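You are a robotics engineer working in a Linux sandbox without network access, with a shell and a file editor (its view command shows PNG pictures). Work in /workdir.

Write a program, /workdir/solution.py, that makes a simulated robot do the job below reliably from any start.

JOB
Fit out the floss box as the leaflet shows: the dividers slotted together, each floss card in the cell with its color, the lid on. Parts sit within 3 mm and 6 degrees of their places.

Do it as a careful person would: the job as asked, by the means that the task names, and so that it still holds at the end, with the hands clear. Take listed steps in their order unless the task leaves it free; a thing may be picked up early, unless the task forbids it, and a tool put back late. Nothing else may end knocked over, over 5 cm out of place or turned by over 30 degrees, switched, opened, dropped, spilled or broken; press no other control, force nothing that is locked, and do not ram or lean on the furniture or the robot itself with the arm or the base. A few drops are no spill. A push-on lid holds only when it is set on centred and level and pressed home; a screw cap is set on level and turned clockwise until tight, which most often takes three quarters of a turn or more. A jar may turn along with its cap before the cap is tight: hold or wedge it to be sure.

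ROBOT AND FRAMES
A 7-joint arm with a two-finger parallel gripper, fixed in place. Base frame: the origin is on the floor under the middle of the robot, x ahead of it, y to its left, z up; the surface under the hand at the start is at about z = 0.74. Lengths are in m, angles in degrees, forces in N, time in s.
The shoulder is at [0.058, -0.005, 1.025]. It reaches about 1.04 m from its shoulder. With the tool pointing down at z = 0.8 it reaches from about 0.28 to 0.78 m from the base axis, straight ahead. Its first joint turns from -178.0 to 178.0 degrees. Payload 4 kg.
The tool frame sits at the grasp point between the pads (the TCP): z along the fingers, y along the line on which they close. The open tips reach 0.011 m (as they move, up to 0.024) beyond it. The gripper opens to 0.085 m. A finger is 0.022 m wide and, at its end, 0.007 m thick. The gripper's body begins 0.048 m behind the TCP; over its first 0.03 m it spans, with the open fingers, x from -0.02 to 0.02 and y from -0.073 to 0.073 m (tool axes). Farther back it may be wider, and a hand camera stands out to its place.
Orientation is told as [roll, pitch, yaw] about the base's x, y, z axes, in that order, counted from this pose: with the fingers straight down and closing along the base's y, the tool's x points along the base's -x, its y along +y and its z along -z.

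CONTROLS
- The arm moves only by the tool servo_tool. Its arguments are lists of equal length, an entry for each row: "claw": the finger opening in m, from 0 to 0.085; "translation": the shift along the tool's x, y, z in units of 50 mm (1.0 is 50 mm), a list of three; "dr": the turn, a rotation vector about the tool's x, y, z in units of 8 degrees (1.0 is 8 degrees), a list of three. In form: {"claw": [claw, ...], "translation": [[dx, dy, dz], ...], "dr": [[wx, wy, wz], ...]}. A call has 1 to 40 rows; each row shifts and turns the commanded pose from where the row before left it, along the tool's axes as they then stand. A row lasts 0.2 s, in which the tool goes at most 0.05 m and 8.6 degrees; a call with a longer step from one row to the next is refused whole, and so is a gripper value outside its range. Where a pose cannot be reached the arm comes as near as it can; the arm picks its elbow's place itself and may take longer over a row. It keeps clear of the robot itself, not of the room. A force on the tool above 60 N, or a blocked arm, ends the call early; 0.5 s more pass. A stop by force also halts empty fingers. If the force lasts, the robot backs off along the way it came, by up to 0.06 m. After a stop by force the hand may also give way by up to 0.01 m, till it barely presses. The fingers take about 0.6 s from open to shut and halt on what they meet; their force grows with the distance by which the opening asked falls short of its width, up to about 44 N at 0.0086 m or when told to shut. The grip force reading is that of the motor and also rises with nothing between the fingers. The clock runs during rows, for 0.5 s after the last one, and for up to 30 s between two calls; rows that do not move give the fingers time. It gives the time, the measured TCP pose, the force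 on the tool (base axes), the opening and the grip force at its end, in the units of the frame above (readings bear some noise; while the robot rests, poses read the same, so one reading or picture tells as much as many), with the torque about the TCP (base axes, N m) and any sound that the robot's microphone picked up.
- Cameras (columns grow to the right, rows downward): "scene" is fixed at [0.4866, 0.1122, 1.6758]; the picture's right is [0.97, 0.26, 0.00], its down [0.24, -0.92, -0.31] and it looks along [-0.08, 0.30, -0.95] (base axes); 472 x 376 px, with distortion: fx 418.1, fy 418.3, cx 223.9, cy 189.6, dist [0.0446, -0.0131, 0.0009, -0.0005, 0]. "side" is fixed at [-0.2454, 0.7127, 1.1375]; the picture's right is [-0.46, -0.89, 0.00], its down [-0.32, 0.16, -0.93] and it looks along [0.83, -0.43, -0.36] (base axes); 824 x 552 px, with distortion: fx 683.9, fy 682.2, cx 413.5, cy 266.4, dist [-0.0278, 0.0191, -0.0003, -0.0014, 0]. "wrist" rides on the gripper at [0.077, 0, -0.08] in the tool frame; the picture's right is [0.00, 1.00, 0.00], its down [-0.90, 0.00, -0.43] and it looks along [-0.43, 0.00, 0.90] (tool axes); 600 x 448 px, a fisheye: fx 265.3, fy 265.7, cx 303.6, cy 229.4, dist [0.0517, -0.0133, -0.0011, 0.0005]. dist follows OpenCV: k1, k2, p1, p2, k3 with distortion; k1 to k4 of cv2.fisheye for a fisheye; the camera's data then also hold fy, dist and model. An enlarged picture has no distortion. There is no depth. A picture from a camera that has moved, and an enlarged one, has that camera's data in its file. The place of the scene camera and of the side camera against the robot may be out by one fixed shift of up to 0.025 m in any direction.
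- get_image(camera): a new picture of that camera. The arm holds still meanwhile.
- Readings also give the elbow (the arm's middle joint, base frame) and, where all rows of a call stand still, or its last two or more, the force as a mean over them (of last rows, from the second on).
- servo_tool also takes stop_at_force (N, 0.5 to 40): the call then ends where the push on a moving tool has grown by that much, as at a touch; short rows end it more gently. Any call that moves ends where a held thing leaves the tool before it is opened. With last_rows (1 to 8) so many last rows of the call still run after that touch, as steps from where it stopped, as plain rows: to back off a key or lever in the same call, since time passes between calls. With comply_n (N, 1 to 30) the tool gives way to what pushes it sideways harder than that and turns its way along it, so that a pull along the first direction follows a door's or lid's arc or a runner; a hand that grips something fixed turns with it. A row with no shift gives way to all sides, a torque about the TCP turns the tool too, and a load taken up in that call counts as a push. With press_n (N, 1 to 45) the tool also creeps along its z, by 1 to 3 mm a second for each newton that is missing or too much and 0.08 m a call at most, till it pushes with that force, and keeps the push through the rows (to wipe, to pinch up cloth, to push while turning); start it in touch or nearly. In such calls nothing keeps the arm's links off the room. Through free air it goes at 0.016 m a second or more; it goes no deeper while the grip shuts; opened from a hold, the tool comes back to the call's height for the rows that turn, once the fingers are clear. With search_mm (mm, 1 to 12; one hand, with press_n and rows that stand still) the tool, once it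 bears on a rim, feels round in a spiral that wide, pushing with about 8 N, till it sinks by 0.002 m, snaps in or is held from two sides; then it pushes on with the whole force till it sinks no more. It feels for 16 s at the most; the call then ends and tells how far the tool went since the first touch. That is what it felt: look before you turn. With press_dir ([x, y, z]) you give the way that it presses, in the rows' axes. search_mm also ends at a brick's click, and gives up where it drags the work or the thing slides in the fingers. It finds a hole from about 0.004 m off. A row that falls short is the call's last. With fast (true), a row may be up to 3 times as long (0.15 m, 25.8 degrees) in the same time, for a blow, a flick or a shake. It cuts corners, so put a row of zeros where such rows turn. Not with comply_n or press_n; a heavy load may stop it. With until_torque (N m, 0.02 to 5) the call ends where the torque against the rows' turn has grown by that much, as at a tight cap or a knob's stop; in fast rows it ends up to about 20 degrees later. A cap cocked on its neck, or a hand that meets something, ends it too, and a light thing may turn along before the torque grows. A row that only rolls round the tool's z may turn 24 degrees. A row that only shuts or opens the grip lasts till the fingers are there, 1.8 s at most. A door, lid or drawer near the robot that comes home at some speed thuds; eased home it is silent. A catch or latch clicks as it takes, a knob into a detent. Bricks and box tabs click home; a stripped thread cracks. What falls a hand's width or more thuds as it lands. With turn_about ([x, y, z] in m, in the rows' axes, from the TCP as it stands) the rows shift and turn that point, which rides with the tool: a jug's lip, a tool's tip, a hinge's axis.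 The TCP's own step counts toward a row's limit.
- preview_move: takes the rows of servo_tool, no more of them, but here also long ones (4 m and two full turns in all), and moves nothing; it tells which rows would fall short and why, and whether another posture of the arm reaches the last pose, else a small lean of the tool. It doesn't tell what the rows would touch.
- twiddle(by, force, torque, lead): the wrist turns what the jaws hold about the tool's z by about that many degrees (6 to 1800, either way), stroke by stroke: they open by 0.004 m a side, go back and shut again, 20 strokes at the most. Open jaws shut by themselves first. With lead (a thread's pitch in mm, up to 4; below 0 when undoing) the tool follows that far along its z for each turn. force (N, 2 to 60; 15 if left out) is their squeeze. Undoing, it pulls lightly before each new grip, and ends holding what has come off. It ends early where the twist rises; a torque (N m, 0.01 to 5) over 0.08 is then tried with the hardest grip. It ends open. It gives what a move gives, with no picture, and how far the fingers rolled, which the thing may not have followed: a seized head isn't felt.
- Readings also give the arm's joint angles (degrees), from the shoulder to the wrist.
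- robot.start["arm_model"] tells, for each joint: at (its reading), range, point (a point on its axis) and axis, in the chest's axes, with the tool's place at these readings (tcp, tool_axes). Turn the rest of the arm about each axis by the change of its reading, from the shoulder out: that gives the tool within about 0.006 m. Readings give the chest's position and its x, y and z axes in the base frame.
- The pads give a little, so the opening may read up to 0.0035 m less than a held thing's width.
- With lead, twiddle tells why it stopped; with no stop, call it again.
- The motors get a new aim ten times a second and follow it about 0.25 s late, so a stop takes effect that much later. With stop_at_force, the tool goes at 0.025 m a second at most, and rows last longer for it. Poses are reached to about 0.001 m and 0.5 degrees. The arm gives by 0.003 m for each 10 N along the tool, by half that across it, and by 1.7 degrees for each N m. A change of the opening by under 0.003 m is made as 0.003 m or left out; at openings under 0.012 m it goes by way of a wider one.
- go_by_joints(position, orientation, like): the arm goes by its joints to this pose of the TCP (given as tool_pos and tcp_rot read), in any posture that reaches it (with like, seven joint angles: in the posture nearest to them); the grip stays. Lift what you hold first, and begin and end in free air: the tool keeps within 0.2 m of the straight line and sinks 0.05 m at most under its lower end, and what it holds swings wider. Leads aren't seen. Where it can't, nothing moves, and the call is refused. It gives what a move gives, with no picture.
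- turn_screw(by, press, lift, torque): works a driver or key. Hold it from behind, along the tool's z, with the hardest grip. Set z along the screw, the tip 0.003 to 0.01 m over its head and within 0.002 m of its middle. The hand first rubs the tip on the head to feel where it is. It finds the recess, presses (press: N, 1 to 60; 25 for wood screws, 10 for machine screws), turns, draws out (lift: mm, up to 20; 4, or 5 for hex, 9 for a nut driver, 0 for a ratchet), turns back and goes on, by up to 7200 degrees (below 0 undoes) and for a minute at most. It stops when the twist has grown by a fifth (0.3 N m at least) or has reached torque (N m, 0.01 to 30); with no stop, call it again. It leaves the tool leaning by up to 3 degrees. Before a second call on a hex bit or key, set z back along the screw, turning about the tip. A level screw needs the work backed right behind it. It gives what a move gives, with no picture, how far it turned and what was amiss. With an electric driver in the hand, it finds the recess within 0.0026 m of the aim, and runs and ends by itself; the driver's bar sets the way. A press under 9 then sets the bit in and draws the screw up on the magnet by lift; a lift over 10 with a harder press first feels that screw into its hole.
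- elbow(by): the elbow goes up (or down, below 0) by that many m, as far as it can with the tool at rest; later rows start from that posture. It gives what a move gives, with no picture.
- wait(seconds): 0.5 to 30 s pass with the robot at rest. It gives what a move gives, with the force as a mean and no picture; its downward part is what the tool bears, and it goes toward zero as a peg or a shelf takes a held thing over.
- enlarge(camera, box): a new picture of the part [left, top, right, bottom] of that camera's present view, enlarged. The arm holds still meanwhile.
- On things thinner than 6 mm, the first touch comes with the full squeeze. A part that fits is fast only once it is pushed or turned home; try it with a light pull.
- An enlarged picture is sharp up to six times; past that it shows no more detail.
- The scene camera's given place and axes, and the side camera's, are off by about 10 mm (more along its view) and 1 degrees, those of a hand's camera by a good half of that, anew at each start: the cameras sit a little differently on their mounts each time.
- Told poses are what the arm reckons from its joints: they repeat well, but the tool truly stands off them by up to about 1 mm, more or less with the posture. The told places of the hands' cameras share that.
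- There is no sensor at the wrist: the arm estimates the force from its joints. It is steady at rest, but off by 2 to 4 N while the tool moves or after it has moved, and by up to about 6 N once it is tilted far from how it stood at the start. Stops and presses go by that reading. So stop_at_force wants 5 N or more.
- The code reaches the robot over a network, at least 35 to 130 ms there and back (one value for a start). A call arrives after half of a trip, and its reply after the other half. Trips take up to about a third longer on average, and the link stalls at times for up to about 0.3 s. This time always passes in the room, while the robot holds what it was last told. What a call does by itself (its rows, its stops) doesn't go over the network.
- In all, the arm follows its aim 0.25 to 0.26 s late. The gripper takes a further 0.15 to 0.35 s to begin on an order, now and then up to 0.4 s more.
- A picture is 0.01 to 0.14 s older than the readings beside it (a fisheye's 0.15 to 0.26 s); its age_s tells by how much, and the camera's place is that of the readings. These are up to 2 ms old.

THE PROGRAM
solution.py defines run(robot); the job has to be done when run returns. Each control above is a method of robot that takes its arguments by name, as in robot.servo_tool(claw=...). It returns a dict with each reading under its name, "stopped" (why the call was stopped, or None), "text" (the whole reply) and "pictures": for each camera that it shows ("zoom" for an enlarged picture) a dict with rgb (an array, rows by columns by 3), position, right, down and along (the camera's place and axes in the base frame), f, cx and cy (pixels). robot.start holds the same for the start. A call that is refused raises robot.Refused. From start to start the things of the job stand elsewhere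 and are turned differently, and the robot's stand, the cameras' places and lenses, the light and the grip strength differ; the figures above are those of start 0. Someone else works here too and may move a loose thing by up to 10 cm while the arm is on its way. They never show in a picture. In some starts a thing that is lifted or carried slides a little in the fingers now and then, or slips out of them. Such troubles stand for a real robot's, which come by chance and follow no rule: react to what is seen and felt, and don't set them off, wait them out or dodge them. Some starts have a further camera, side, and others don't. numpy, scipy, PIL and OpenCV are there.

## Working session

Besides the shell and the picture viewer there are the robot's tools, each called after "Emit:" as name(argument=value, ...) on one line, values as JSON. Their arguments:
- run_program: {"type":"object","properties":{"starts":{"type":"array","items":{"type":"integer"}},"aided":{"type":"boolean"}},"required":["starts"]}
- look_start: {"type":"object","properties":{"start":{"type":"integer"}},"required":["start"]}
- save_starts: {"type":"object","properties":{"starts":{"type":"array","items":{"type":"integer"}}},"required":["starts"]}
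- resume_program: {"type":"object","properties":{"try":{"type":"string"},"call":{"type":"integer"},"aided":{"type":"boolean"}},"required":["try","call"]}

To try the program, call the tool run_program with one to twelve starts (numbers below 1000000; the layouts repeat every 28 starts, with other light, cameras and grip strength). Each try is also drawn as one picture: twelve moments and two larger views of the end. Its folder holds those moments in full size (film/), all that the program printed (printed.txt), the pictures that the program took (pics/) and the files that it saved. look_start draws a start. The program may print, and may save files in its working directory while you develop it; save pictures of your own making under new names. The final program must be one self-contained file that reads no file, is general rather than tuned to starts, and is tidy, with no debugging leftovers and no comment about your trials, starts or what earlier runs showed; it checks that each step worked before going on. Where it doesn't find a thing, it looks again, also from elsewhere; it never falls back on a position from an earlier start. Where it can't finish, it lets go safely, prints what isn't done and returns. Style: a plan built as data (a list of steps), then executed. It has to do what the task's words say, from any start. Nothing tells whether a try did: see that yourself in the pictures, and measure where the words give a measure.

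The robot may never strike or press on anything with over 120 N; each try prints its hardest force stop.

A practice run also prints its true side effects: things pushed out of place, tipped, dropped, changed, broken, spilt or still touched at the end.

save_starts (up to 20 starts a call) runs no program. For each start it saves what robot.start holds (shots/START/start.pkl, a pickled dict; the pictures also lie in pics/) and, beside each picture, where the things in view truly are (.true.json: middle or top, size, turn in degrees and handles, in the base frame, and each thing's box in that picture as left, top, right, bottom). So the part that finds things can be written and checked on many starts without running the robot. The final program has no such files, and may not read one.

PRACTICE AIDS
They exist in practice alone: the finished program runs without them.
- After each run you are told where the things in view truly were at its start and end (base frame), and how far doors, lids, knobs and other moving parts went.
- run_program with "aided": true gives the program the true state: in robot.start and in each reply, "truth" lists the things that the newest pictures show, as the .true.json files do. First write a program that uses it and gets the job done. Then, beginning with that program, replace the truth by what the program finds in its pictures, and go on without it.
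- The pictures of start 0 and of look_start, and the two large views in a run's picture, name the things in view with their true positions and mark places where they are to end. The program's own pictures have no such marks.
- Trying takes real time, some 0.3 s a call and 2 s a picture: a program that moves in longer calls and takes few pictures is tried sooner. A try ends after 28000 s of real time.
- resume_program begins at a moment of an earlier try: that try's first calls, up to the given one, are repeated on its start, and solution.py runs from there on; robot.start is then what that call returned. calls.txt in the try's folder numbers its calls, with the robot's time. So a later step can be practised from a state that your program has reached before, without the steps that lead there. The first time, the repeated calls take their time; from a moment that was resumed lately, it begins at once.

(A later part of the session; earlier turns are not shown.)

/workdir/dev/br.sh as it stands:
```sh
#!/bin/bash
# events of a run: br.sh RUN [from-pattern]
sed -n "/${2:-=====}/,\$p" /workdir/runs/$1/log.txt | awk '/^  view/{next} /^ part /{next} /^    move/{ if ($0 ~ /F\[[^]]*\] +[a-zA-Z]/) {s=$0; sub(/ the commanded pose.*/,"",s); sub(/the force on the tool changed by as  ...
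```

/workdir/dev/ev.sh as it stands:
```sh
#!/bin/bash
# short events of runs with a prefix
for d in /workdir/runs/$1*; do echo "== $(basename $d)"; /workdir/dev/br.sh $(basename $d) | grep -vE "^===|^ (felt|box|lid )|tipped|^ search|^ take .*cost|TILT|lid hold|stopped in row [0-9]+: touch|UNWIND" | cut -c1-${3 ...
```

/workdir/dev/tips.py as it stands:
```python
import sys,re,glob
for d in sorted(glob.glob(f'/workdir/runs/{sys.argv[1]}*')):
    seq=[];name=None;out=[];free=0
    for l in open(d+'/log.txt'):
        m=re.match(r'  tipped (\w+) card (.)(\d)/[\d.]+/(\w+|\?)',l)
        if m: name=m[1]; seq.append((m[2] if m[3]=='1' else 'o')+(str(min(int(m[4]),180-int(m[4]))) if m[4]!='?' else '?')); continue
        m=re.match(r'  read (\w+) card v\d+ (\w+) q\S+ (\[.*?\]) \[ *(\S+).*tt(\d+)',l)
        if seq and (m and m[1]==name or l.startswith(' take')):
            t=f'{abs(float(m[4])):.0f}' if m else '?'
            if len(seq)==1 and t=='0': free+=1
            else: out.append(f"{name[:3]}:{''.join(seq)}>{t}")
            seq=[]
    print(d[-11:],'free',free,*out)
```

```bash
cd /workdir; dev/ev.sh 052
```

```text
== 052_start11
  refit box v[79] q0.47 False [605.1 408.5 748.8] y-24.4 t0.0 d[-1.  -0.2 -0. ][ 0.  -0.   0.1] ERR[ 0.1 -0.7  0.3] ty-25.0 tt0
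END cpu 63
== 052_start19
 SINK failed
 SINK failed
 SINK failed
TROUBLE the green card does not go in
 put_down green card call 213
  refit green card v[86, 87] q0.38 False [553.8 355.3 750.8] y-144.4 t4.2 d[-3.1 -4.   0.1][-4.2  0.  -0. ] ERR[ 11.7 -20.7  17.2]
 shelves green card call 260
  refit green card v[97] q0.59 False [465.9 415.9 797.9] y-135.8 t0.7 d[0.4 0.1 1.7][-0.2  0.8 -0. ] ERR[1.1 0.4 0.7] ty134.0 tt17
 move c446 t780.5 [283.6 638.8 857. ] [  4.4  -4.1   0.  -24.6] e[-133.4  268.7    1.3] w0.0 j[  5  52  -1  67 -24] F[-0.3, 0.3, -
TROUBLE the purple card slipped out
 shelves purple card call 486
 make_room blue card call 648
 put_down pink card call 655
 make_room blue card call 663
== 052_start23
  refit green card v[69] q0.59 False [516.2 530.3 795.9] y-45.9 t0.1 d[-0.3  0.2 -0.1][-0.2  0.1  0.1] ERR[ 1.2 -0.9 -0.5] ty44.0 
  refit yellow card v[75] q0.60 False [504.  516.9 796.4] y-46.1 t0.1 d[-0.1  0.1  0.1][-0.2  0.1  0. ] ERR[ 0.9 -0.2 -0.2] ty44.0
  refit red card v[87] q0.60 False [479.  494.6 796.2] y-46.1 t0.3 d[-0.1  0.2  0.4][-0.1  0.1 -0. ] ERR[ 0.9 -0.5 -1.7] ty44.0 tt
  refit red card v[87] q0.59 False [478.4 495.2 799.4] y-46.1 t0.6 d[-1.   0.2  3.7][-0.1 -0.2 -0. ] ERR[ 0.9 -0.5 -1.7] ty44.0 tt
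TROUBLE the red card sits askew in the fingers
 put_down red card call 265
 move c267 t461.4 [648.3 367.6 808.5] [ 3.1 -5.1  0.   0.2] e[1.2 1.2 4. ] w1.6 j[ 2 50 -2 63  2] F[-1.6, 0.5, 6.4] it fell short 
 move c270 t469.0 [648.3 367.6 805.5] [ 3.1 -5.1  0.   0.2] e[ 0.  0. -3.] w8.1 j[ 2 50 -2 63  2] F[0.4, 0.5, 1.4] it fell short 
  refit red card v[102, 103] q0.37 False [656.5 368.8 750. ] y-147.2 t2.3 d[-7.4  3.   0. ][2.3 0.  0.6] ERR[-12.3  17.4  16.5] ty
 shelves red card call 312
  read grey card v224 False q0.18 [-0.   0.2  0. ] [0. 0. 1.] ERR[ 1.8 -0.7 -0.1] ty-135.0 tt0
END cpu 88
== 052_start24
 SINK failed
 move c184 t299.3 [387.7 500.1 854.8] [  0.4  -0.1   0.  -10.8] e[-196.6   60.     2.2] w0.0 j[ 19  69 -16  65   0] F[-0.2, 0.5, 0
TROUBLE the teal card slipped out
 shelves teal card call 242
  refit black card v[161, 162] q0.41 False [339.3 538.4 750.4] y-134.4 t2.7 d[-0.3 -2.1 -0. ][ 2.7 -0.   0.3] ERR[ 1.6 -1.3  1. ] 
END cpu 239
== 052_start26
 move c127 t222.2 [557.7 326.4 840. ] [ 0.  -0.4  0.  17.3] e[ 23.2 -40.1  -7.2] w0.0 j[-13  69  12  62  10] F[-2.4, -2.4, 1.1] st
TROUBLE the tab divider slipped out
 shelves tab divider call 140
TROUBLE the fingers missed the tab divider
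 shelves tab divider call 156
TROUBLE the fingers missed the tab divider
 shelves tab divider call 172
TROUBLE the fingers missed the tab divider
 push tab divider call 184
 shelves tab divider call 199
 make_room tab divider call 199
 push tab divider call 199
 shelves tab divider call 214
 make_room tab divider call 214
== 052_start27
 move c60 t114.3 [570.5 130.1 834.1] [ 0.6  0.1  0.  37.3] e[ 178.6 -277.5   14.9] w0.0 j[-12  86   9  52  31] F[-0.4, 0.6, -0.8] 
TROUBLE the comb strip slipped out
 move c355 t567.5 [271.3 465.4 852. ] [ -0.1   0.1   0.  -21.1] e[-103.8   75.3   -2.5] w0.0 j[ -6  89   5  52 -24] F[-0.6, -0.6, 
TROUBLE the pink card slipped out
 move c466 t737.7 [556.9 337.5 859. ] [ 0.3 -0.   0.   3.8] e[158.4 -76.3  -0.6] w0.0 j[ 8 67 -6 65  8] F[-1.2, -1.2, 0.3] stopped
TROUBLE the lid slipped out
END cpu 107
052_start11 free 6 tea:-4o0>0 blu:o?>? pin:+4o0>0 bla:+4-5+4-5+6-5+4o0>0
052_start19 free 26 gre:-0-0+5+4+5+5+4+4+4+4+4+4+4+4>? gre:-0+9+9+9+8+9+8+8+8+9o0>1 blu:+?-?+?-?+?o?>? pin:+3-5+3-5+4-4+4+4o2>0 gre:+5-4+4-5o0>0 blu:+?+?+?+?o?>7 blu:+?+?+?+?o?>10 pin:o0>? tea:+3+3+4-2+6+3+3+6-3+6+3+3+3+4>? pin:+3-5o3>1 pin:+7+7+7o3>0 pin:o0>? yel:o0>? gre:+4o0>0 tea:o0>? gre:+7+7+6+2+3+3+3+7+2+7+4+2+7+4>? gre:+0+0+0+5+4+4+4+4+4+4+4+4+4+4>? tea:+4o4>6 pin:-0-0-0-0+4+5+5+4+5+5+5+5+5+5>? tea:o0>? gre:-0-0o0>? pin:+7+7o7>? yel:-0-0o5>? pin:+7+6+7+7+7+8+2+8+7+6+3+6+6+6>? pin:+4-6+5-6+3o0>0 yel:+4-5+4-4+4-4+4o2>0 yel:+3+6+5+6+6+6+6+6+6+6+6+6+6+6>? pin:-6-5+5+4+3+3-7-7+5+3-7-7-7-6>? pin:+5-4o0>0 yel:-0-5+3+4+4+5+4+4+4+4+4+4+4+4>? pin:o0>? yel:-8-8-9-9-8-8-8-7-8-8-7-9-9-7>? blu:-?-?-?+?-?+?+?+?+?+?+?+?+?+?>? tea:-?+?-?-?-?+?+?+?+?+?+?+?+?+?>? tea:o?>? tea:o?>? tea:o?>? tea:o?>? tea:+?+?+?+?+?+?+?+?+?+?+?+?+?+?>? tea:+4o5>? tea:+4+5+5-5-5-6+5+4+4+4-6-5+5+4>? tea:-0o0>?
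052_start23 free 6 tea:-4+5-4+5-5o0>0 red:-0-4-4-4-4-5-4-4-3-5-4-5-4-5>? blu:o?>? pin:-4+5-5+4-4-4-5+4-4+6-4+5-4+4>8 pin:-4+6-4+5-4+5-4+5+5-4+7-3+5-4>6 pin:+5-4o0>0 gre:-4+4-5+4-4+4-4+4-4o0>0
052_start24 free 3 tea:-4+5o0>0 yel:-4o0>0 red:-4+4o0>0 blu:o?>? pur:+5o0>0 pin:-4+5-4o0>0 gre:-4+5-4+5-5-5+4+4o0>0
052_start26 free 44 ora:o0>? tea:o0>? red:o0>? red:+5-4+6+6-5+4o2>0 ora:o0>? tea:o0>? red:o0>? ora:o0>? tea:o0>? red:o0>? ora:+5-4+5-3+5-5+6-5+5-4o0>0 ora:o0>? tea:-3-6-5-5-5-6-6-6-6-7-7-6-6-6>? tea:+5-4+5-4+4-5+4-5+5-5+5-5+5+5>2 ora:+4-5+5-4+5-5+5+4-5-4+5-4+5+7>0 tea:-4+4-4+4-5-5-5-6-4-5-5-5-5-5>? tea:o0>? tea:+5-4+5o2>0 tea:+3o0>? tea:o0>? blu:o?>? pur:+4o0>0 gre:+4-5+4-4+4-6-4+7-5o0>0 bla:-7-7-8-6-6-8-7-7-7-8-7-8-7-7>? gre:-0-0-0-0-0-0-4-4-4-4-4-4-4-4>? tea:-4o2>? pin:o0>? pur:+5+0+0+0+0+0+0o0>? tea:+5-5+5-4+4-5+5-6+4-5-5o5>3 tea:+8+7+8o3>0 blu:+?o?>? pur:-7-7o0>0 bla:o3>1 bla:+7+7-3+7-3o2>0 bla:o0>? tea:o0>? pin:o0>? pur:o0>? gre:-5-6-6-5-5-6-6-5-5-6-6-5-5-5>? tea:-3+5-4+5+6-3o0>0 blu:o?>? gre:+5-4+5o0>0 bla:o0>? gre:-0-0-0-0-0-0-3-5-5-5-5-5-5-5>? tea:-3+6-4+5+6-3+6-4+6+6-4+6-4+7>? pin:+4-5o0>? pur:+5+4+4o4>? pur:-4-4+4o0>0 gre:-4+5-5+5-4+5-4+5+5-4+5-4+5-4>4 gre:+8+9-0+9+7+8o0>1 bla:+0+0-0-0+0-0+0-0+0+0-4+0-0-0>? gre:-0o0>? tea:o0>? pin:o0>? pur:o0>? tea:+4-5+5+6-5+5-5+5-4+6-5+5-4+4>4 tea:+3-6o0>0 bla:o0>? gre:o0>? tea:-5-5o0>? gre:+6+5-4o0>? gre:+5-5+5o0>0 tea:+5-4o0>0 gre:+5-4+6+6+7-4-3+6-3+8-3+6-4+7>10 pur:o0>? ora:o0>? yel:o0>? red:-3+6-4+4+5+7-4+5o0>0 yel:+5-5+5-3+5-4+4-5+5-5o5>3 yel:+11+11+11+11+11+11+11+11+11+11+11+11+11+11>12 ora:-7-7+6-6+6+7+6+6-7-8-7+8o0>? red:o0>? pur:+5-5o5>3 pur:+7+7+6o0>0 bla:o0>? pur:o0>? red:+6o0>0 ora:o0>? tea:o0>? red:o0>? tea:o0>? bla:o0>? pur:o0>?
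052_start27 free 7 yel:+4o0>0 ora:+4-5+4-5+6-5+4-5-3-5o0>0 blu:o?>?
```

```bash
cd /workdir; wc -l src/*.py; cat dev/mk.sh; cat src/a_base.py
```

```text
  293 src/a_base.py
  205 src/b_shapes.py
  339 src/c_fit.py
  357 src/d_bench.py
  504 src/e_job.py
   25 src/f_plan.py
 1723 total
#!/bin/bash
cd /workdir; cat src/*.py > solution.py; for t in "$@"; do cat dev/$t.py >> solution.py; done; python -c "import solution"
"""Fit out the floss box: comb strips, tab dividers, floss cards, lid.

Lengths are in mm and angles in degrees; a pose is a 4 x 4 matrix in the base frame.
"""
import copy
import functools
import itertools

import cv2
import numpy as np
from scipy.optimize import least_squares, linear_sum_assignment
from scipy.spatial import KDTree
from scipy.spatial.distance import cdist
from scipy.spatial.transform import Rotation

inv = np.linalg.inv
norm = np.linalg.norm


class Trouble(Exception):
    """Something did not go as intended."""


# ---------------------------------------------------------------- poses

def pose(at=(0, 0, 0), turn=(0, 0, 0)):
    """Pose(s) from a place and a rotation vector in degrees."""
    at, turn = np.broadcast_arrays(np.asarray(at, float), np.asarray(turn, float))
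    out = np.zeros(at.shape[:-1] + (4, 4))
    out[..., :3, :3] = Rotation.from_rotvec(np.radians(turn)).as_matrix()
    out[..., :3, 3] = at
    out[..., 3, 3] = 1
    return out


def level(x, y, z, yaw=0.0):
    return pose((x, y, z), (0, 0, yaw))


def carry(frame, points):
    return points @ np.swapaxes(frame[..., :3, :3], -1, -2) + frame[..., None, :3, 3]


def turn_of(frame):
    return np.degrees(Rotation.from_matrix(frame[..., :3, :3]).as_rotvec())


def yaw_of(frame):
    return np.degrees(np.arctan2(frame[1, 0] - frame[0, 1], frame[0, 0] + frame[1, 1]))


def tilt_of(frame):
    return np.degrees(np.arccos(np.clip(frame[..., 2, 2], -1, 1)))


def raised(frame, by):
    return level(0, 0, by) @ frame


def wrap(angle, middle=0.0, period=360.0):
    return (angle - middle + period / 2) % period - period / 2 + middle


DOWN = pose(turn=(0, 180, 0))
HALF_TURN = level(0, 0, 0, 180)


# ---------------------------------------------------------------- arm

SHORT = "it fell short"


class Arm:
    """Straight moves of the tool, in poses."""

    def __init__(self, robot):
        self.robot = robot
        self.reading = robot.start
        self.aim = self.tool
        self.claw, self.stuck = self.width, False
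        model = robot.start["arm_model"]
        shoulder, elbow, wrist = 1000 * np.array(model["point"])[[1, 3, 5]]
        self.shoulder = shoulder + np.multiply(robot.start["chest position"], 1000)
        self.links = norm(elbow - shoulder), norm(wrist - elbow)
        self.hand = norm(np.multiply(model["tcp"], 1000) - wrist)

    @property
    def tool(self):
        frame = level(*np.multiply(self.reading["tool_pos"], 1000))
        frame[:3, :3] = Rotation.from_euler("xyz", self.reading["tcp_rot"], degrees=True).as_matrix()
        return frame @ DOWN

    @property
    def width(self):
        return 1000 * self.reading["gripper_width"]

    def easy_yaw(self, at):
        """The yaw at which the last joint is in the middle of its range: camera away from the robot."""
        return np.degrees(np.arctan2(at[1] - self.shoulder[1], at[0] - self.shoulder[0])) - 180

    def twist(self, frame):
        return abs(self.split(frame)[6])

    def reaches(self, frame):
        """Whether the joints stay clear of their stops, with the elbow up and the wrist bent down."""
        (upper, fore), (x, y, z) = self.links, frame[:3, 3] - self.hand * frame[:3, 2] - self.shoulder
        span = norm((x, y, z))
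        if not 265 < span < upper + fore - 12:
            return False
        dip = np.arccos((fore ** 2 + span ** 2 - upper ** 2) / (2 * fore * span)) - np.arcsin(z / span)
        forearm = level(0, 0, 0, np.degrees(np.arctan2(y, x))) @ pose(turn=(0, np.degrees(dip), 0))
        along, _, above = frame[:3, 2] @ forearm[:3, :3]
        return along > -0.1 and above < -0.15

    def split(self, frame):
        """A tool pose as place, lean from the vertical and wrist turn from the easy yaw."""
        axis = np.cross((0, 0, -1), frame[:3, 2])
        lean = axis / max(norm(axis), 1e-9) * (180 - tilt_of(frame))
        yaw = yaw_of(pose(turn=-lean) @ frame @ DOWN)
        return np.r_[frame[:3, 3], lean, wrap(yaw - self.easy_yaw(frame[:3, 3]))]

    def join(self, parts):
        return pose(parts[:3], parts[3:6]) @ level(0, 0, 0, parts[6] + self.easy_yaw(parts[:3])) @ DOWN

    def between(self, start, goal, step):
        """The poses after start on the straight way to the goal."""
        a, b = self.split(start), self.split(goal)
        turning = norm(b[3:6] - a[3:6]) + abs(b[6] - a[6]) + norm(b[:2] - a[:2]) / 8
        count = int(np.ceil(max(1, norm(b[:3] - a[:3]) / step, turning / min(7.5, 1.5 * step))))
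        return [self.join(a + (b - a) * (k + 1) / count) for k in range(count)]

    def rows(self, start, goals, step):
        frames = [start]
        for goal in goals:
            frames += self.between(frames[-1], goal, step)
        steps = inv(np.array(frames[:-1])) @ np.array(frames[1:])
        return (steps[:, :3, 3] / 50).tolist(), (turn_of(steps) / 8).tolist()

    def move(self, *goals, claw=None, step=35.0, rest=2, **options):
        """Go through the goals; returns why the arm stopped early, or None."""
        self.claw = np.clip(self.claw if claw is None else claw, 0, 85)
        shifts, turns = self.rows(self.aim, goals, step) if goals else ([], [])
        shifts, turns = shifts + [[0, 0, 0]] * rest, turns + [[0, 0, 0]] * rest
        for k in range(0, len(shifts), 40):
            self.reading = self.robot.servo_tool(claw=[self.claw / 1000] * len(shifts[k:k + 40]),
                                                 translation=shifts[k:k + 40], dr=turns[k:k + 40], **options)
            if self.reading["stopped"]:
                self.aim = self.tool
                return self.reading["stopped"]
        if goals:
            miss = inv(goals[-1]) @ self.tool
            if norm(miss[:3, 3]) > 2.5 or norm(turn_of(miss)) > 1.5:
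                self.aim = self.tool
                return SHORT
            self.aim = pose((self.tool - goals[-1])[:3, 3] * (0.5 if rest else 0)) @ goals[-1]
        return None

    def wound_up(self):
        """Whether the arm has strayed from its usual posture."""
        _, _, swivel, _, roll, bend, _ = self.reading["joint angles"]
        return self.stuck or abs(swivel) > 50 or abs(roll) > 110 or bend < 0

    def unwind(self, height):
        """Rise to a height with the tool upright, and go into the usual posture by the joints."""
        self.move(raised(self.aim, np.clip(height - self.aim[2, 3], 0, 40)), step=15, rest=0)
        self.move(level(*self.aim[:2, 3], max(height, self.aim[2, 3]), yaw_of(self.aim @ DOWN)) @ DOWN)
        if self.tool[2, 3] > height - 60:
            at = np.r_[450 * self.aim[:2, 3] / norm(self.aim[:2, 3]), height]
            yaw = self.easy_yaw(at)
            self.reading = self.robot.go_by_joints(position=(at / 1000).tolist(), orientation=[0, 0, wrap(yaw)],
                                                   like=[wrap(yaw + 180), 30, 0, 90, 0, 60, 0])
            self.aim, self.stuck = self.tool, False

    def grip(self, claw):
        self.move(claw=claw, rest=1)
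        return self.width


# ---------------------------------------------------------------- pictures

WAYS = 12


class View:
    """A picture with the pose of its camera."""

    def __init__(self, picture):
        self.rgb = picture["rgb"]
        self.lens = {key: value for key, value in picture.items() if key != "rgb"}
        self.frame = level(*np.multiply(picture["position"], 1000))
        axes = np.column_stack([picture["right"], picture["down"], picture["along"]])
        self.frame[:3, :3] = Rotation.from_matrix(axes).as_matrix()
        self.cache = {}

    def pixels(self, points):
        lens = self.lens
        x, y, z = np.moveaxis((points - self.frame[:3, 3]) @ self.frame[:3, :3], -1, 0)
        if lens.get("model") == "fisheye":
            off = np.hypot(x, y) + 1e-9
            angle = np.arctan2(off, z)
            gain = angle * np.polyval(np.r_[lens["dist"][::-1], 1], angle ** 2) / off
        else:
            gain = 1 / np.maximum(z, 1e-3)
            if "dist" in lens:
                square = np.minimum((x * x + y * y) * gain ** 2, 2)
                gain = gain * (1 + lens["dist"][0] * square + lens["dist"][1] * square ** 2)
        return np.stack([lens["f"] * x * gain + lens["cx"], lens.get("fy", lens["f"]) * y * gain + lens["cy"]], -1)

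    def plan(self, middle, half, grain):
        """The picture laid onto the level plane through middle; also gives each cell's place."""
        ticks = np.arange(-half, half + 1, grain)
        places = np.stack(np.broadcast_arrays(ticks[None], ticks[:, None], 0.0), -1) + middle
        uv = self.pixels(places).astype(np.float32)
        return cv2.remap(self.rgb, uv[..., 0], uv[..., 1], cv2.INTER_LINEAR), places

    def grain(self, at):
        """The width of a pixel at a place."""
        return abs((at - self.frame[:3, 3]) @ self.frame[:3, 2]) / self.lens["f"]

    def shows(self, uv, margin=4):
        return ((uv > margin) & (uv < np.array(self.rgb.shape[1::-1]) - 1 - margin)).all(-1)

    def tones(self, faint):
        """The picture over its local brightness; for the clear lid its violet tinge is brought out."""
        if faint not in self.cache:
            tones = cv2.GaussianBlur(self.rgb.astype(np.float32), (0, 0), 1.5 if faint else 0.8)
            tones /= cv2.GaussianBlur(tones.mean(2), (0, 0), 20)[..., None] + 25
            self.cache[faint] = tones @ np.float32([[.7, 2.5, 0], [.7, -5, 0], [.7, 2.5, 0]]) if faint else tones
        return self.cache[faint]

    def edges(self, faint, slack):
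        """For each of WAYS directions: how strong an edge of that direction lies within slack pixels, if any."""
        if (faint, None) not in self.cache:
            dx, dy = (cv2.Sobel(self.tones(faint), cv2.CV_32F, *d) / 8 for d in ((1, 0), (0, 1)))
            xx, yy, xy = (dx * dx).sum(2), (dy * dy).sum(2), (dx * dy).sum(2)
            angle, size = np.arctan2(2 * xy, xx - yy) / 2, np.sqrt(xx + yy)
            ridge = cv2.Canny(*((5000 * size * f(angle)).astype(np.int16) for f in (np.cos, np.sin)), 60, 100,
                              L2gradient=True) > 0
            rows, columns = np.nonzero(ridge)
            off = wrap(np.degrees(angle[ridge]) - 180 / WAYS * np.arange(WAYS)[:, None], period=180)
            maps = np.zeros((WAYS,) + ridge.shape, np.uint8)
            maps[:, rows, columns] = 255 * size[ridge] / (size[ridge] + 0.03) * np.clip(1.6 - abs(off) / 18, 0, 1)
            self.cache[faint, None] = maps
        if (faint, slack) not in self.cache:
            disc = cv2.getStructuringElement(cv2.MORPH_ELLIPSE, (2 * slack + 1,) * 2)
            self.cache[faint, slack] = np.array([cv2.GaussianBlur(cv2.dilate(m, disc), (0, 0), 0.3 + 0.6 * slack)
                                                 for m in self.cache[faint, None]])
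        return self.cache[faint, slack]


def sample(image, uv):
    uv = (uv if uv.ndim == 3 else uv[None]).astype(np.float32)
    return cv2.remap(image, uv[..., 0], uv[..., 1], cv2.INTER_LINEAR, borderMode=cv2.BORDER_REPLICATE)


class Eye:
    """The wrist camera. Its mount is corrected once it has been measured."""

    def __init__(self, arm):
        self.arm = arm
        self.lens = View(arm.robot.start["pictures"]["wrist"])
        self.told = inv(arm.tool) @ self.lens.frame
        self.mount = self.told.copy()

    def view(self, picture):
        view = View(picture)
        view.tool, view.width = self.arm.tool, self.arm.width
        view.tool[:3, :3] = view.frame[:3, :3] @ self.told[:3, :3].T
        view.frame = view.tool @ self.mount
        return view

    def wide(self):
        return self.view(self.arm.robot.get_image(camera="wrist")["pictures"]["wrist"])

    def zoom(self, at, radius):
        """An enlarged picture of the ball of that radius round a place."""
        self.lens.frame = self.arm.tool @ self.mount
        rows, columns = self.lens.rgb.shape[:2]
        half = np.clip(self.lens.lens["f"] * np.arctan(radius / norm(at - self.lens.frame[:3, 3])), 45, 150)
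        u, v = np.clip(self.lens.pixels(np.asarray(at, float)), half, (columns - half, rows - half))
        box = [int(round(c)) for c in (u - half, v - half, u + half, v + half)]
        return self.view(self.arm.robot.enlarge(camera="wrist", box=box)["pictures"]["zoom"])

    def stand(self, at, distance, turn=0.0, lean=25.0, swing=0.0, ahead=12.0):
        """A reachable tool pose that shows a place from that distance, ahead of the picture's middle."""
        for extra in sorted(range(-40, 60, 4), key=abs):
            frame = level(*at, self.arm.easy_yaw(at)) @ pose(turn=(0, lean + extra, 0)) @ pose(turn=(swing, 0, 0))
            camera = frame @ level(0, 0, 0, turn) @ DOWN @ pose(turn=turn_of(self.mount))
            sight = camera[:3, :3] @ (0, -np.sin(np.radians(ahead)), np.cos(np.radians(ahead)))
            camera[:3, 3] -= distance * sight
            if self.arm.reaches(camera @ inv(self.mount)):
                break
        return camera @ inv(self.mount)
```

```bash
cd /workdir; cat src/e_job.py | head -420
```

```text
# ---------------------------------------------------------------- ways to take hold

LEANS = (0, 6, -6, 12, -12, 20, -20)
STEEPEST = 50


class Grasp:
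    """The hand enters at one pose, open by one of claws, and shuts at another; the thing then has the pose hold in it.

    The fingertips may rest on something by graze.
    """

    def __init__(self, cost, tool, hold, width, claws, entry=None, graze=0.0):
        self.cost, self.tool, self.hold, self.width, self.claws, self.graze = cost, tool, hold, width, claws, graze
        self.entry = tool if entry is None else entry
        self.claw = claws[0]


def lowest(shape, frame):
    return carry(frame, shape.corners)[:, 2].min()


def face_grasps(shape, frame, holds):
    """Grips by the faces at an edge. The hand may stand more upright than the part, which the fingers then raise."""
    foot = lowest(shape, frame)
    for twin, (rank, (x, z, direction, depth)), lean, less in itertools.product(
            shape.twins, enumerate(holds), LEANS, (0, 1.5, 3)):
        edge = pose((x, 0, z), (0, direction + lean, 0)) @ DOWN
        into = pose((0, 0, depth - less - 8 * abs(np.sin(np.radians(lean))) - tip_of(shape.thick)))
        aligned, cost, hold = frame @ twin @ edge, 8 * rank + abs(lean) + 4 * less, inv(edge @ into)
        slope = np.degrees(np.arctan2(aligned[2, 1], -aligned[2, 2]))
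        side = np.sign(slope)
        if abs(slope) <= STEEPEST:
            yield Grasp(cost, aligned @ into, hold, shape.thick, (16, 12, shape.thick + 5))
        elif abs(slope) < 105 and not less:
            scoop = aligned @ pose(turn=(slope - side * STEEPEST, 0, 0)) @ pose((0, 3 * side, 2.5))
            yield Grasp(cost + 30, scoop @ into, hold, shape.thick, (shape.thick + 15,), graze=1.2)
        if 3 < abs(slope) < 25:
            upright, height = aligned @ pose(turn=(slope, 0, 0)), aligned[2, 3] - foot
            stood = upright @ pose((0, 0.75 * height * np.tan(np.radians(slope)), height - height / np.cos(np.radians(slope))))
            for aside in (0, 1.5, 3, 4.5):
                yield Grasp(cost + aside, stood @ into, hold, shape.thick, (16, 13, 10), upright @ pose((0, side * aside, 0)) @ into)


def top_grasps(shape, frame):
    return face_grasps(shape, frame, shape.holds)


def pinch_grasps(shape, frame):
    """Grips across a part from over one of its faces."""
    for twin, (rank, (x, z, direction, width)), turn, lean, less in itertools.product(
            shape.twins[:2], enumerate(shape.pinches), (0, 180), (0, 12, -12, 25, -25), (-1.5, 0)):
        lift = less + 11 * abs(np.sin(np.radians(lean)))
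        grip = (pose((x, lift - shape.high[1], z), (-90, 0, 0)) @ level(0, 0, 0, direction + turn) @
                pose(turn=(0, lean, 0)) @ DOWN @ pose((0, 0, -tip_of(width))))
        claws = (width + 16, width + 11, width + 7, width + 4)
        yield Grasp(8 * rank + abs(lean) + 10 * less, frame @ twin @ grip, inv(grip), width, claws, graze=2.8)


def pushes(shape, frame):
    """Ways to push a part by an edge with shut fingers: (cost, the tool's first pose, level direction)."""
    skin = carry(frame, shape.skin)
    for axis, sign, turn, aside, deeper in itertools.product(
            (0, 1, 2), (1, -1), (0, 90, 180, 270), (0, 5, -5, 12, -12), (2, 0, -1.5)):
        if abs(frame[2, axis]) < 0.75:
            track = level(*carry(frame, shape.middle[None])[0], np.degrees(np.arctan2(*sign * frame[1::-1, axis])))
            along, across = (7, 11) if turn % 180 else (11, 7)
            points = carry(inv(track), skin)
            points = points[abs(points[:, 1] - aside) < across]
            rear = points[points[:, 0] < points[:, 0].min(initial=0) + 1.5]
            for tips in {rear[:, 2].min(), max(rear[:, 2].min(), rear[:, 2].max() - 4)} if len(rear) else ():
                tool = track @ level(rear[0, 0] - along - 4, aside, tips - deeper + tip_of(0), turn) @ DOWN
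                for skew in (0, 25, -25):
                    yield 3 * abs(aside) - 5 * deeper + abs(skew), tool, (track @ level(0, 0, 0, skew))[:3, 0]


def misfit(thing, seat):
    """How far a thing's middle is from its place, and by how much it is turned."""
    middle = pose(thing.shape.middle)
    misses = [inv(seat @ middle) @ thing.pose @ twin @ middle for twin in thing.shape.twins]
    return norm(misses[0][:3, 3]), min(norm(turn_of(miss)) for miss in misses)


# ---------------------------------------------------------------- the work

class Job(Bench):
    def within_reach(self, tool):
        return (180 - tilt_of(tool) < STEEPEST + 6 and self.arm.twist(tool) < 150 and
                self.arm.reaches(tool) and self.arm.reaches(raised(tool, 55)))

    def room(self, tool, claw, cloud):
        """How far the hand stays from the points and from the table."""
        hand = hand_shape(claw)
        return min(hand.room(tool, cloud), lowest(hand, tool) - self.box.pose[2, 3] + TABLE_UNDER_FLOOR)

    def choose(self, thing, grasps, without=None, suits=bool):
        """The cheapest grasp that the arm reaches and that suits, the roomier the better; misses vary the choice."""
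        others, own = self.cloud(thing.middle, 130, thing, without), carry(thing.pose, thing.shape.skin)
        grasps = [grasp for grasp in grasps if self.within_reach(grasp.tool)]
        for grasp, luck in zip(grasps, np.random.default_rng(thing.missed).random(len(grasps))):
            grasp.cost += self.arm.twist(grasp.tool) / 30 + 12 * min(thing.missed, 2) * luck
        best = None
        for grasp in sorted(grasps, key=lambda grasp: grasp.cost):
            if best and best.cost <= grasp.cost:
                break
            entry, tool = (frame @ pose((0, 0, -grasp.graze)) for frame in (grasp.entry, grasp.tool))
            if self.room(tool, grasp.width, others) > 0.3:
                room, grasp.claw = max((min(self.room(entry, claw, others), self.room(tool, claw, others),
                                            self.room(grasp.entry, claw, own), 2.2), claw) for claw in grasp.claws)
                grasp.cost += 20 * (2.2 - room)
                if room > 0.3 and not (best and best.cost <= grasp.cost) and suits(grasp):
                    best = grasp
        return best

    def touch(self, goal):
        """Go gently to a pose; meeting something just short of it will do."""
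        self.arm.move(goal, step=5, stop_at_force=8, rest=1)
        if norm((self.arm.tool - goal)[:3, 3]) > 2.8:
            raise Trouble("something is in the fingers' way")

    def take(self, thing, grasp):
        thing.missed += 1
        self.travel(grasp.entry @ pose((0, 0, -22)), gap=5, claw=grasp.claw)
        self.touch(grasp.entry)
        if grasp.entry is not grasp.tool:
            self.move(grasp.tool, step=3, rest=1)
        aside = (inv(self.arm.tool) @ grasp.tool)[0, 3]
        width = self.arm.grip(0)
        if not max(0.7, grasp.width - 5) < width < grasp.width + 6:
            thing.astray = True
            raise Trouble(f"the fingers missed the {thing.name}")
        self.held, self.hold, thing.missed = thing, pose((aside, 0, 0)) @ grasp.hold, 0
        self.check_hold()

    def let_go(self, by=4.0):
        """Open a little and draw the fingers straight back."""
        if self.held:
            self.held.pose = self.arm.tool @ self.hold
        self.held = None
        self.arm.grip(self.arm.width + by)
        self.arm.move(self.arm.aim @ pose((0, 0, -16)), step=4, rest=0)

    def tipped_to(self, card):
        """Look between the open fingers: the side of the one on which the card leans, or 0."""
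        upright = level(*card.middle - (0, 0, CARD.height / 2), np.degrees(np.arctan2(*card.pose[1::-1, 0])))
        frames = grid(upright, (0, 6, 0), 0.2, [level(0, 0, 0, yaw) for yaw in range(-6, 7)])
        best = frames[flange_contrast(frames, self.eye.zoom(card.middle, 30), card.colours[1]).argmax()]
        ends = carry(inv(self.arm.tool) @ best, np.array([(x, 0, CARD.height) for x in (-11, 11)]))[:, 1]
        return np.sign(ends.sum()) * (abs(ends).max() > self.arm.width / 2 - 1.75)

    def let_stand(self, place):
        """Let go of a card. It may rock and tip; the finger on which it then leans eases it upright, bit by bit."""
        card, self.held = self.held, None
        card.pose, middle = place, self.arm.aim
        self.arm.move(claw=8, rest=8)
        play = (self.arm.width - CARD.thick) / 2
        nudges, before = dict.fromkeys((-1, 0, 1), play - 0.6), 0
        for _ in range(14):
            side = self.tipped_to(card)
            if not side:
                break
            nudges[before] += 0.5 if side == before else -0.2
            self.arm.move(middle @ pose((0, -side * min(nudges[side], play + 1), 0)), middle, step=0.4, rest=8)
            before = side
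        self.arm.move(self.arm.aim @ pose((0, 0, -8)), step=2, rest=0)

    def measure_hold(self):
        """See how the held part sits in the fingers; it may have slid."""
        self.check_hold()
        part = self.held
        view = self.eye.zoom(part.middle, 12 + part.shape.high[0])
        usual = (1.2, 0.6, 5, 0.5, 2, 0.5) if part.shape is CARD else (3, 0.6, 4, 0.5, 8, 0.5)
        for spread in (usual, (8, 0.6, 10, 0.5, 25, 0.5)):
            if self.refit(part, [view], spread, 0.6, rounds=5):
                self.hold = inv(self.arm.tool) @ part.pose
                return
        raise Trouble(f"the {part.name} sits askew in the fingers")

    def lower(self, place):
        """Lower the held thing to a place, but only so far that the fingers can open; tells whether it got there."""
        tool = place @ inv(self.hold)
        cloud = self.cloud(tool[:3, 3], 90)
        claw = max(11, self.arm.width + 4)
        tool = raised(tool, next((h for h in np.arange(0.8, 8, 0.2) if self.room(raised(tool, h), claw, cloud) > 1), 8))
        for height, step in ((3, 4), (0, 1)):
            stop = self.arm.move(raised(tool, height), step=step, stop_at_force=7, rest=1)
            self.check_hold()
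            if stop:
                break
        return self.arm.tool[2, 3] < tool[2, 3] + 1.5

    def ease_in(self, seat):
        """Work a strip into its grooves in small loops; tells whether neither end stayed on the rim and turned it."""
        loops = [seat @ level(1.8 * size * np.cos(k), 1.2 * size * np.sin(k), BOX.high[2] - 0.3 - k / 9) @ inv(self.hold)
                 for k, size in enumerate(np.sin(np.linspace(0, np.pi, 30)))]
        before = self.hold
        self.move(raised(loops[0], 2.5), step=4, rest=0)
        self.arm.move(*loops, step=2, stop_at_force=9, rest=1)
        self.measure_hold()
        return norm(turn_of(inv(before) @ self.hold)) < 2

    def sink(self, seat):
        """Lower a part into its seat, or else set it level: lifted while wedged, it would take the box along."""
        if self.lower(seat):
            return True
        self.measure_hold()
        height = (self.held.middle - seat[:3, 3] - self.held.shape.middle)[2]
        self.arm.move(raised(seat, height + 2) @ inv(self.hold), step=2, stop_at_force=12, rest=1)
        return False

    def handy(self, shape, place, hold, lift):
        """Of the poses that look the same, the one that suits the wrist best."""
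        return min((place @ twin for twin in shape.twins[:2]), key=lambda frame:
                   self.arm.twist(frame @ inv(hold)) + 360 * (not self.arm.reaches(raised(frame @ inv(hold), lift))))

    def bring(self, thing, measure):
        """Hold the thing just over its seat, lined up by what the camera sees there; gives the seat's pose."""
        for _ in range(4):
            lift = self.cloud(self.box.middle, 70)[:, 2].max() + 6 - (self.box.pose @ thing.seat)[2, 3]
            seat = self.handy(thing.shape, self.box.pose @ thing.seat, self.hold, lift)
            self.travel(raised(seat, lift) @ inv(self.hold), gap=5)
            before = self.box.pose
            if self.check_box(self.eye.zoom(self.box.middle, 85)):
                measure()
                seat = self.box.pose @ inv(before) @ seat
                self.move(raised(seat, lift) @ inv(self.hold), step=10, rest=1)
                return seat
        raise Trouble("the box does not stay in its place")

    # ---- what can be done with a part in the hand

    def insert(self, part):
        """Put it in its seat; one that is nearly there already is only set straight."""
        shift, turn = misfit(part, self.box.pose @ part.seat)
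        seat = min((self.box.pose @ part.seat @ twin for twin in part.shape.twins),
                   key=lambda frame: norm(turn_of(inv(frame) @ part.pose)))
        if not (shift < (4 if part.shape is CARD else 16) and turn < 15 and self.sink(seat)):
            for _ in range(3):
                seat = self.bring(part, self.measure_hold)
                if (part.shape is CARD or self.ease_in(seat)) and self.sink(seat):
                    break
            else:
                raise Trouble(f"the {part.name} does not go in")
        self.let_stand(seat) if part.shape is CARD else self.let_go()
        part.pose = seat

    def shelves(self, part):
        """Places on the lid where a part's upper edge stands out so that a finger gets under it, best first."""
        shape, cloud, options = part.shape, self.cloud(self.lid.middle, 150, part), []
        inset = shape.height - min(13, 0.44 * shape.height)
        for (k, half), along in itertools.product(enumerate(LID.high[[1, 0, 1, 0]]), (0, 18, -18)):
            place = self.lid.pose @ level(0, 0, 33, 90 * k) @ pose((along, half - inset, shape.high[1]), (-90, 0, 0))
            grasp = self.choose(Thing(part.name, shape, place), top_grasps(shape, place), without=part)
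            if grasp and shape.room(raised(place, 3), cloud) > 1:
                options.append((-grasp.cost - abs(along), place))
        return [place @ twin for _, place in apart(options, -1) for twin in shape.twins]

    def put_down(self, thing):
        """Put it on a free stretch of felt. Held from above it is pressed upright, else laid as flat as the hand allows."""
        spots = np.vstack([grid(tray.pose, (*(tray.shape.high[:2] - 50), 0), 10, [np.eye(4)])[:, :3, 3] for tray in self.trays])
        free = cdist(spots[:, :2], points_of(self.things(), self.box.middle, 600)[::7, :2]).min(1)
        order = np.argsort(norm(spots - self.arm.tool[:3, 3], axis=1) / 20 + norm(spots[:, :2], axis=1) / 20 - np.minimum(free, 70))
        upright = tilt_of(DOWN @ self.hold) < 35
        attitudes = ([level(0, 0, 0, yaw_of(DOWN @ self.hold)) @ inv(self.hold)] if upright else
                     [pose(turn=(roll, 0, 0)) @ DOWN for roll in ((STEEPEST, -STEEPEST) if self.arm.width < 10 else (0,))])
        for spot, turn, attitude in itertools.product(spots[order], (0, 45, -45, 90, -90), attitudes):
            tool = level(0, 0, 0, self.arm.easy_yaw(spot) + turn) @ attitude
            tool[:3, 3] += spot - carry(tool @ self.hold, thing.shape.middle[None])[0]
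            tool = raised(tool, spot[2] - lowest(thing.shape, tool @ self.hold))
            cloud = self.cloud(spot, 160)
            if (self.within_reach(tool) and self.room(raised(tool, 5), self.arm.width + 10, cloud) > 3 and
                    thing.shape.room(raised(tool @ self.hold, 5), cloud) > 3):
                self.travel(raised(tool, 18))
                self.arm.move(raised(tool, -5), step=2, stop_at_force=12 if thing.shape in (COMB, DIVIDER) else 7, rest=1)
                self.check_hold()
                self.let_stand(tool @ self.hold) if upright and thing.shape is CARD else self.let_go(10)
                thing.pose, thing.astray = tool @ self.hold, not upright
                return
        raise Trouble(f"there is no room to put the {thing.name} down")

    # ---- ways to get a part nearer to its seat; each tells whether it could be tried

    def by_top(self, part):
        """Take it by its upper edge. The camera cannot tell how a long part sits that the fingers have raised."""
        def reaches_seat(grasp):
            seat = self.handy(part.shape, self.box.pose @ part.seat, grasp.hold, 45)
            return self.arm.reaches(raised(seat, 45) @ inv(grasp.hold))

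        grasps = functools.partial(top_grasps, part.shape, part.pose)
        grasp = self.choose(part, grasps())
        if grasp and not reaches_seat(grasp):
            grasp = self.choose(part, grasps(), suits=reaches_seat) or grasp
        if grasp:
            standing = part.pose[2, 2] > 0.95 or part.shape is CARD
            self.take(part, grasp)
            self.insert(part) if standing else self.put_down(part)
        return grasp

    def by_pinch(self, part):
        """Take it across where it lies flat, and lay it on the lid with its upper edge standing out."""
        if not self.choose(part, pinch_grasps(part.shape, part.pose)):
            return None
        self.find_lid()
        shelves, cloud = self.shelves(part), self.cloud(self.lid.middle, 200, part)

        def shelf(grasp):
            return [place for place in shelves for tool in [place @ inv(grasp.hold)]
                    if self.within_reach(tool) and self.room(raised(tool, 4), grasp.width + 8, cloud) > 1.5]

        grasp = self.choose(part, pinch_grasps(part.shape, part.pose), suits=shelf)
        if grasp:
            place = shelf(grasp)[0]
            self.take(part, grasp)
            self.travel(raised(place, 15) @ inv(self.hold))
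            self.lower(place)
            self.let_go(8)
        return grasp

    def by_other_edge(self, part):
        grasp = self.choose(part, face_grasps(part.shape, part.pose, part.shape.spare_holds))
        if grasp:
            self.take(part, grasp)
            self.put_down(part)
        return grasp

    def push(self, part):
        """Push a part that the fingers cannot get at to where they can, or at least elsewhere."""
        shape, cloud, own = part.shape, self.cloud(part.middle, 260, part), carry(part.pose, part.shape.skin)
        snug = min(0.5, shape.room(raised(part.pose, 1.5), cloud)) - 1
        luck, options, ends = np.random.default_rng(part.pushed).random, [], {}
        for cost, tool, way in pushes(shape, part.pose):
            if not self.within_reach(tool) or self.room(tool, 0, own) < 1 or self.room(raised(tool, 0.7), 0, cloud) < 0.2:
                continue
            for length in (10, 20, 30, *range(45, 190, 15)):
                end, last = pose(length * way) @ part.pose, pose((length + 4) * way) @ tool
                if (shape.room(raised(end, 1.5), cloud) < snug or self.room(raised(last, 0.7), 0, cloud) < 0.2 or
                        not self.arm.reaches(last) or self.inland(part.middle + length * way) < 10):
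                    break
                key = (length, *np.round(way, 3))
                if key not in ends:
                    ends[key] = self.choose(Thing(part.name, shape, end), pinch_grasps(shape, end), without=part)
                worth = ends[key].cost + length / 2 if ends[key] else 300 + abs(length - 30)
                options.append((cost + worth + 30 * min(part.pushed, 3) * luck(), tool, last, end))
        part.missed, part.pushed = 0, part.pushed + 1
        if not options:
            return False
        _, tool, last, end = min(options, key=lambda option: option[0])
        self.travel(raised(tool, 15), claw=0)
        self.touch(tool)
        part.astray = True
        self.arm.move(last, step=5, stop_at_force=10, rest=1)
        part.pose = pose(self.arm.tool[:3, 3] - last[:3, 3]) @ end
        self.arm.move(pose((tool - last)[:3, 3] * 2 / norm((tool - last)[:3, 3])) @ self.arm.aim, rest=0)
        return True

    def make_room(self, part):
        """Take a part of its kind that stands in the way out of the box; it goes back in when the box is looked over."""
        own = carry(part.pose, part.shape.corners)
        near = [(cdist(own, carry(other.pose, other.shape.corners)).min(), k) for k, other in enumerate(self.parts)
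                if other is not part and other.shape is part.shape and self.by_seat(other)]
        for other in (self.parts[k] for distance, k in sorted(near) if distance < 30):
            self.locate(other)
            grasp = self.choose(other, top_grasps(other.shape, other.pose))
            if grasp:
                self.take(other, grasp)
                self.put_down(other)
                part.astray = True
                return True
        return False

    # ---- the steps

    def sits(self, thing):
        """Whether a thing is in its seat, with a margin for what the camera can tell. Only a card can lean far there."""
        shift, turn = misfit(thing, self.box.pose @ thing.seat)
        return shift < 2.3 and turn < (4.8 if thing.shape is CARD else 7)

    def leans(self, part):
        """Whether a part is a card that is down in its cell, but not straight."""
        shift, turn = misfit(part, self.box.pose @ part.seat)
        return part.shape is CARD and shift < 4.5 and turn < 26 and not self.sits(part)

    def persist(self, action, tries):
        """Repeat an action till it tells that all is well; gives the number of tries before that one."""
        trouble = "it does not stay in its place"
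        for tried in range(tries):
            try:
                if action(tried):
                    return tried
            except Trouble as setback:
                trouble = setback
                self.free_hand()
        raise Trouble(trouble)

    def free_hand(self):
        """Put down what is held; else open the fingers and draw them back."""
        try:
            if self.held:
                return self.put_down(self.held)
        except Trouble as trouble:
            print(f"Letting go: {trouble}.")
        self.let_go(8)

    def settle(self, part):
        """Work a part into its seat from however it stands or lies; tells whether it was there already."""

        def attempt(tried):
            self.locate(part)
            if self.sits(part) or self.leans(part) and tried > 6:
                return True
            ways = ([self.by_top, self.make_room] if self.leans(part) else
                    [self.by_top, self.by_pinch, self.by_other_edge, self.make_room, self.push])
            if not any(way(part) for way in (ways if part.missed < 3 else ways[::-1])):
                raise Trouble(f"there is no room to take the {part.name}")
            return False

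        return self.persist(attempt, 20) == 0
```

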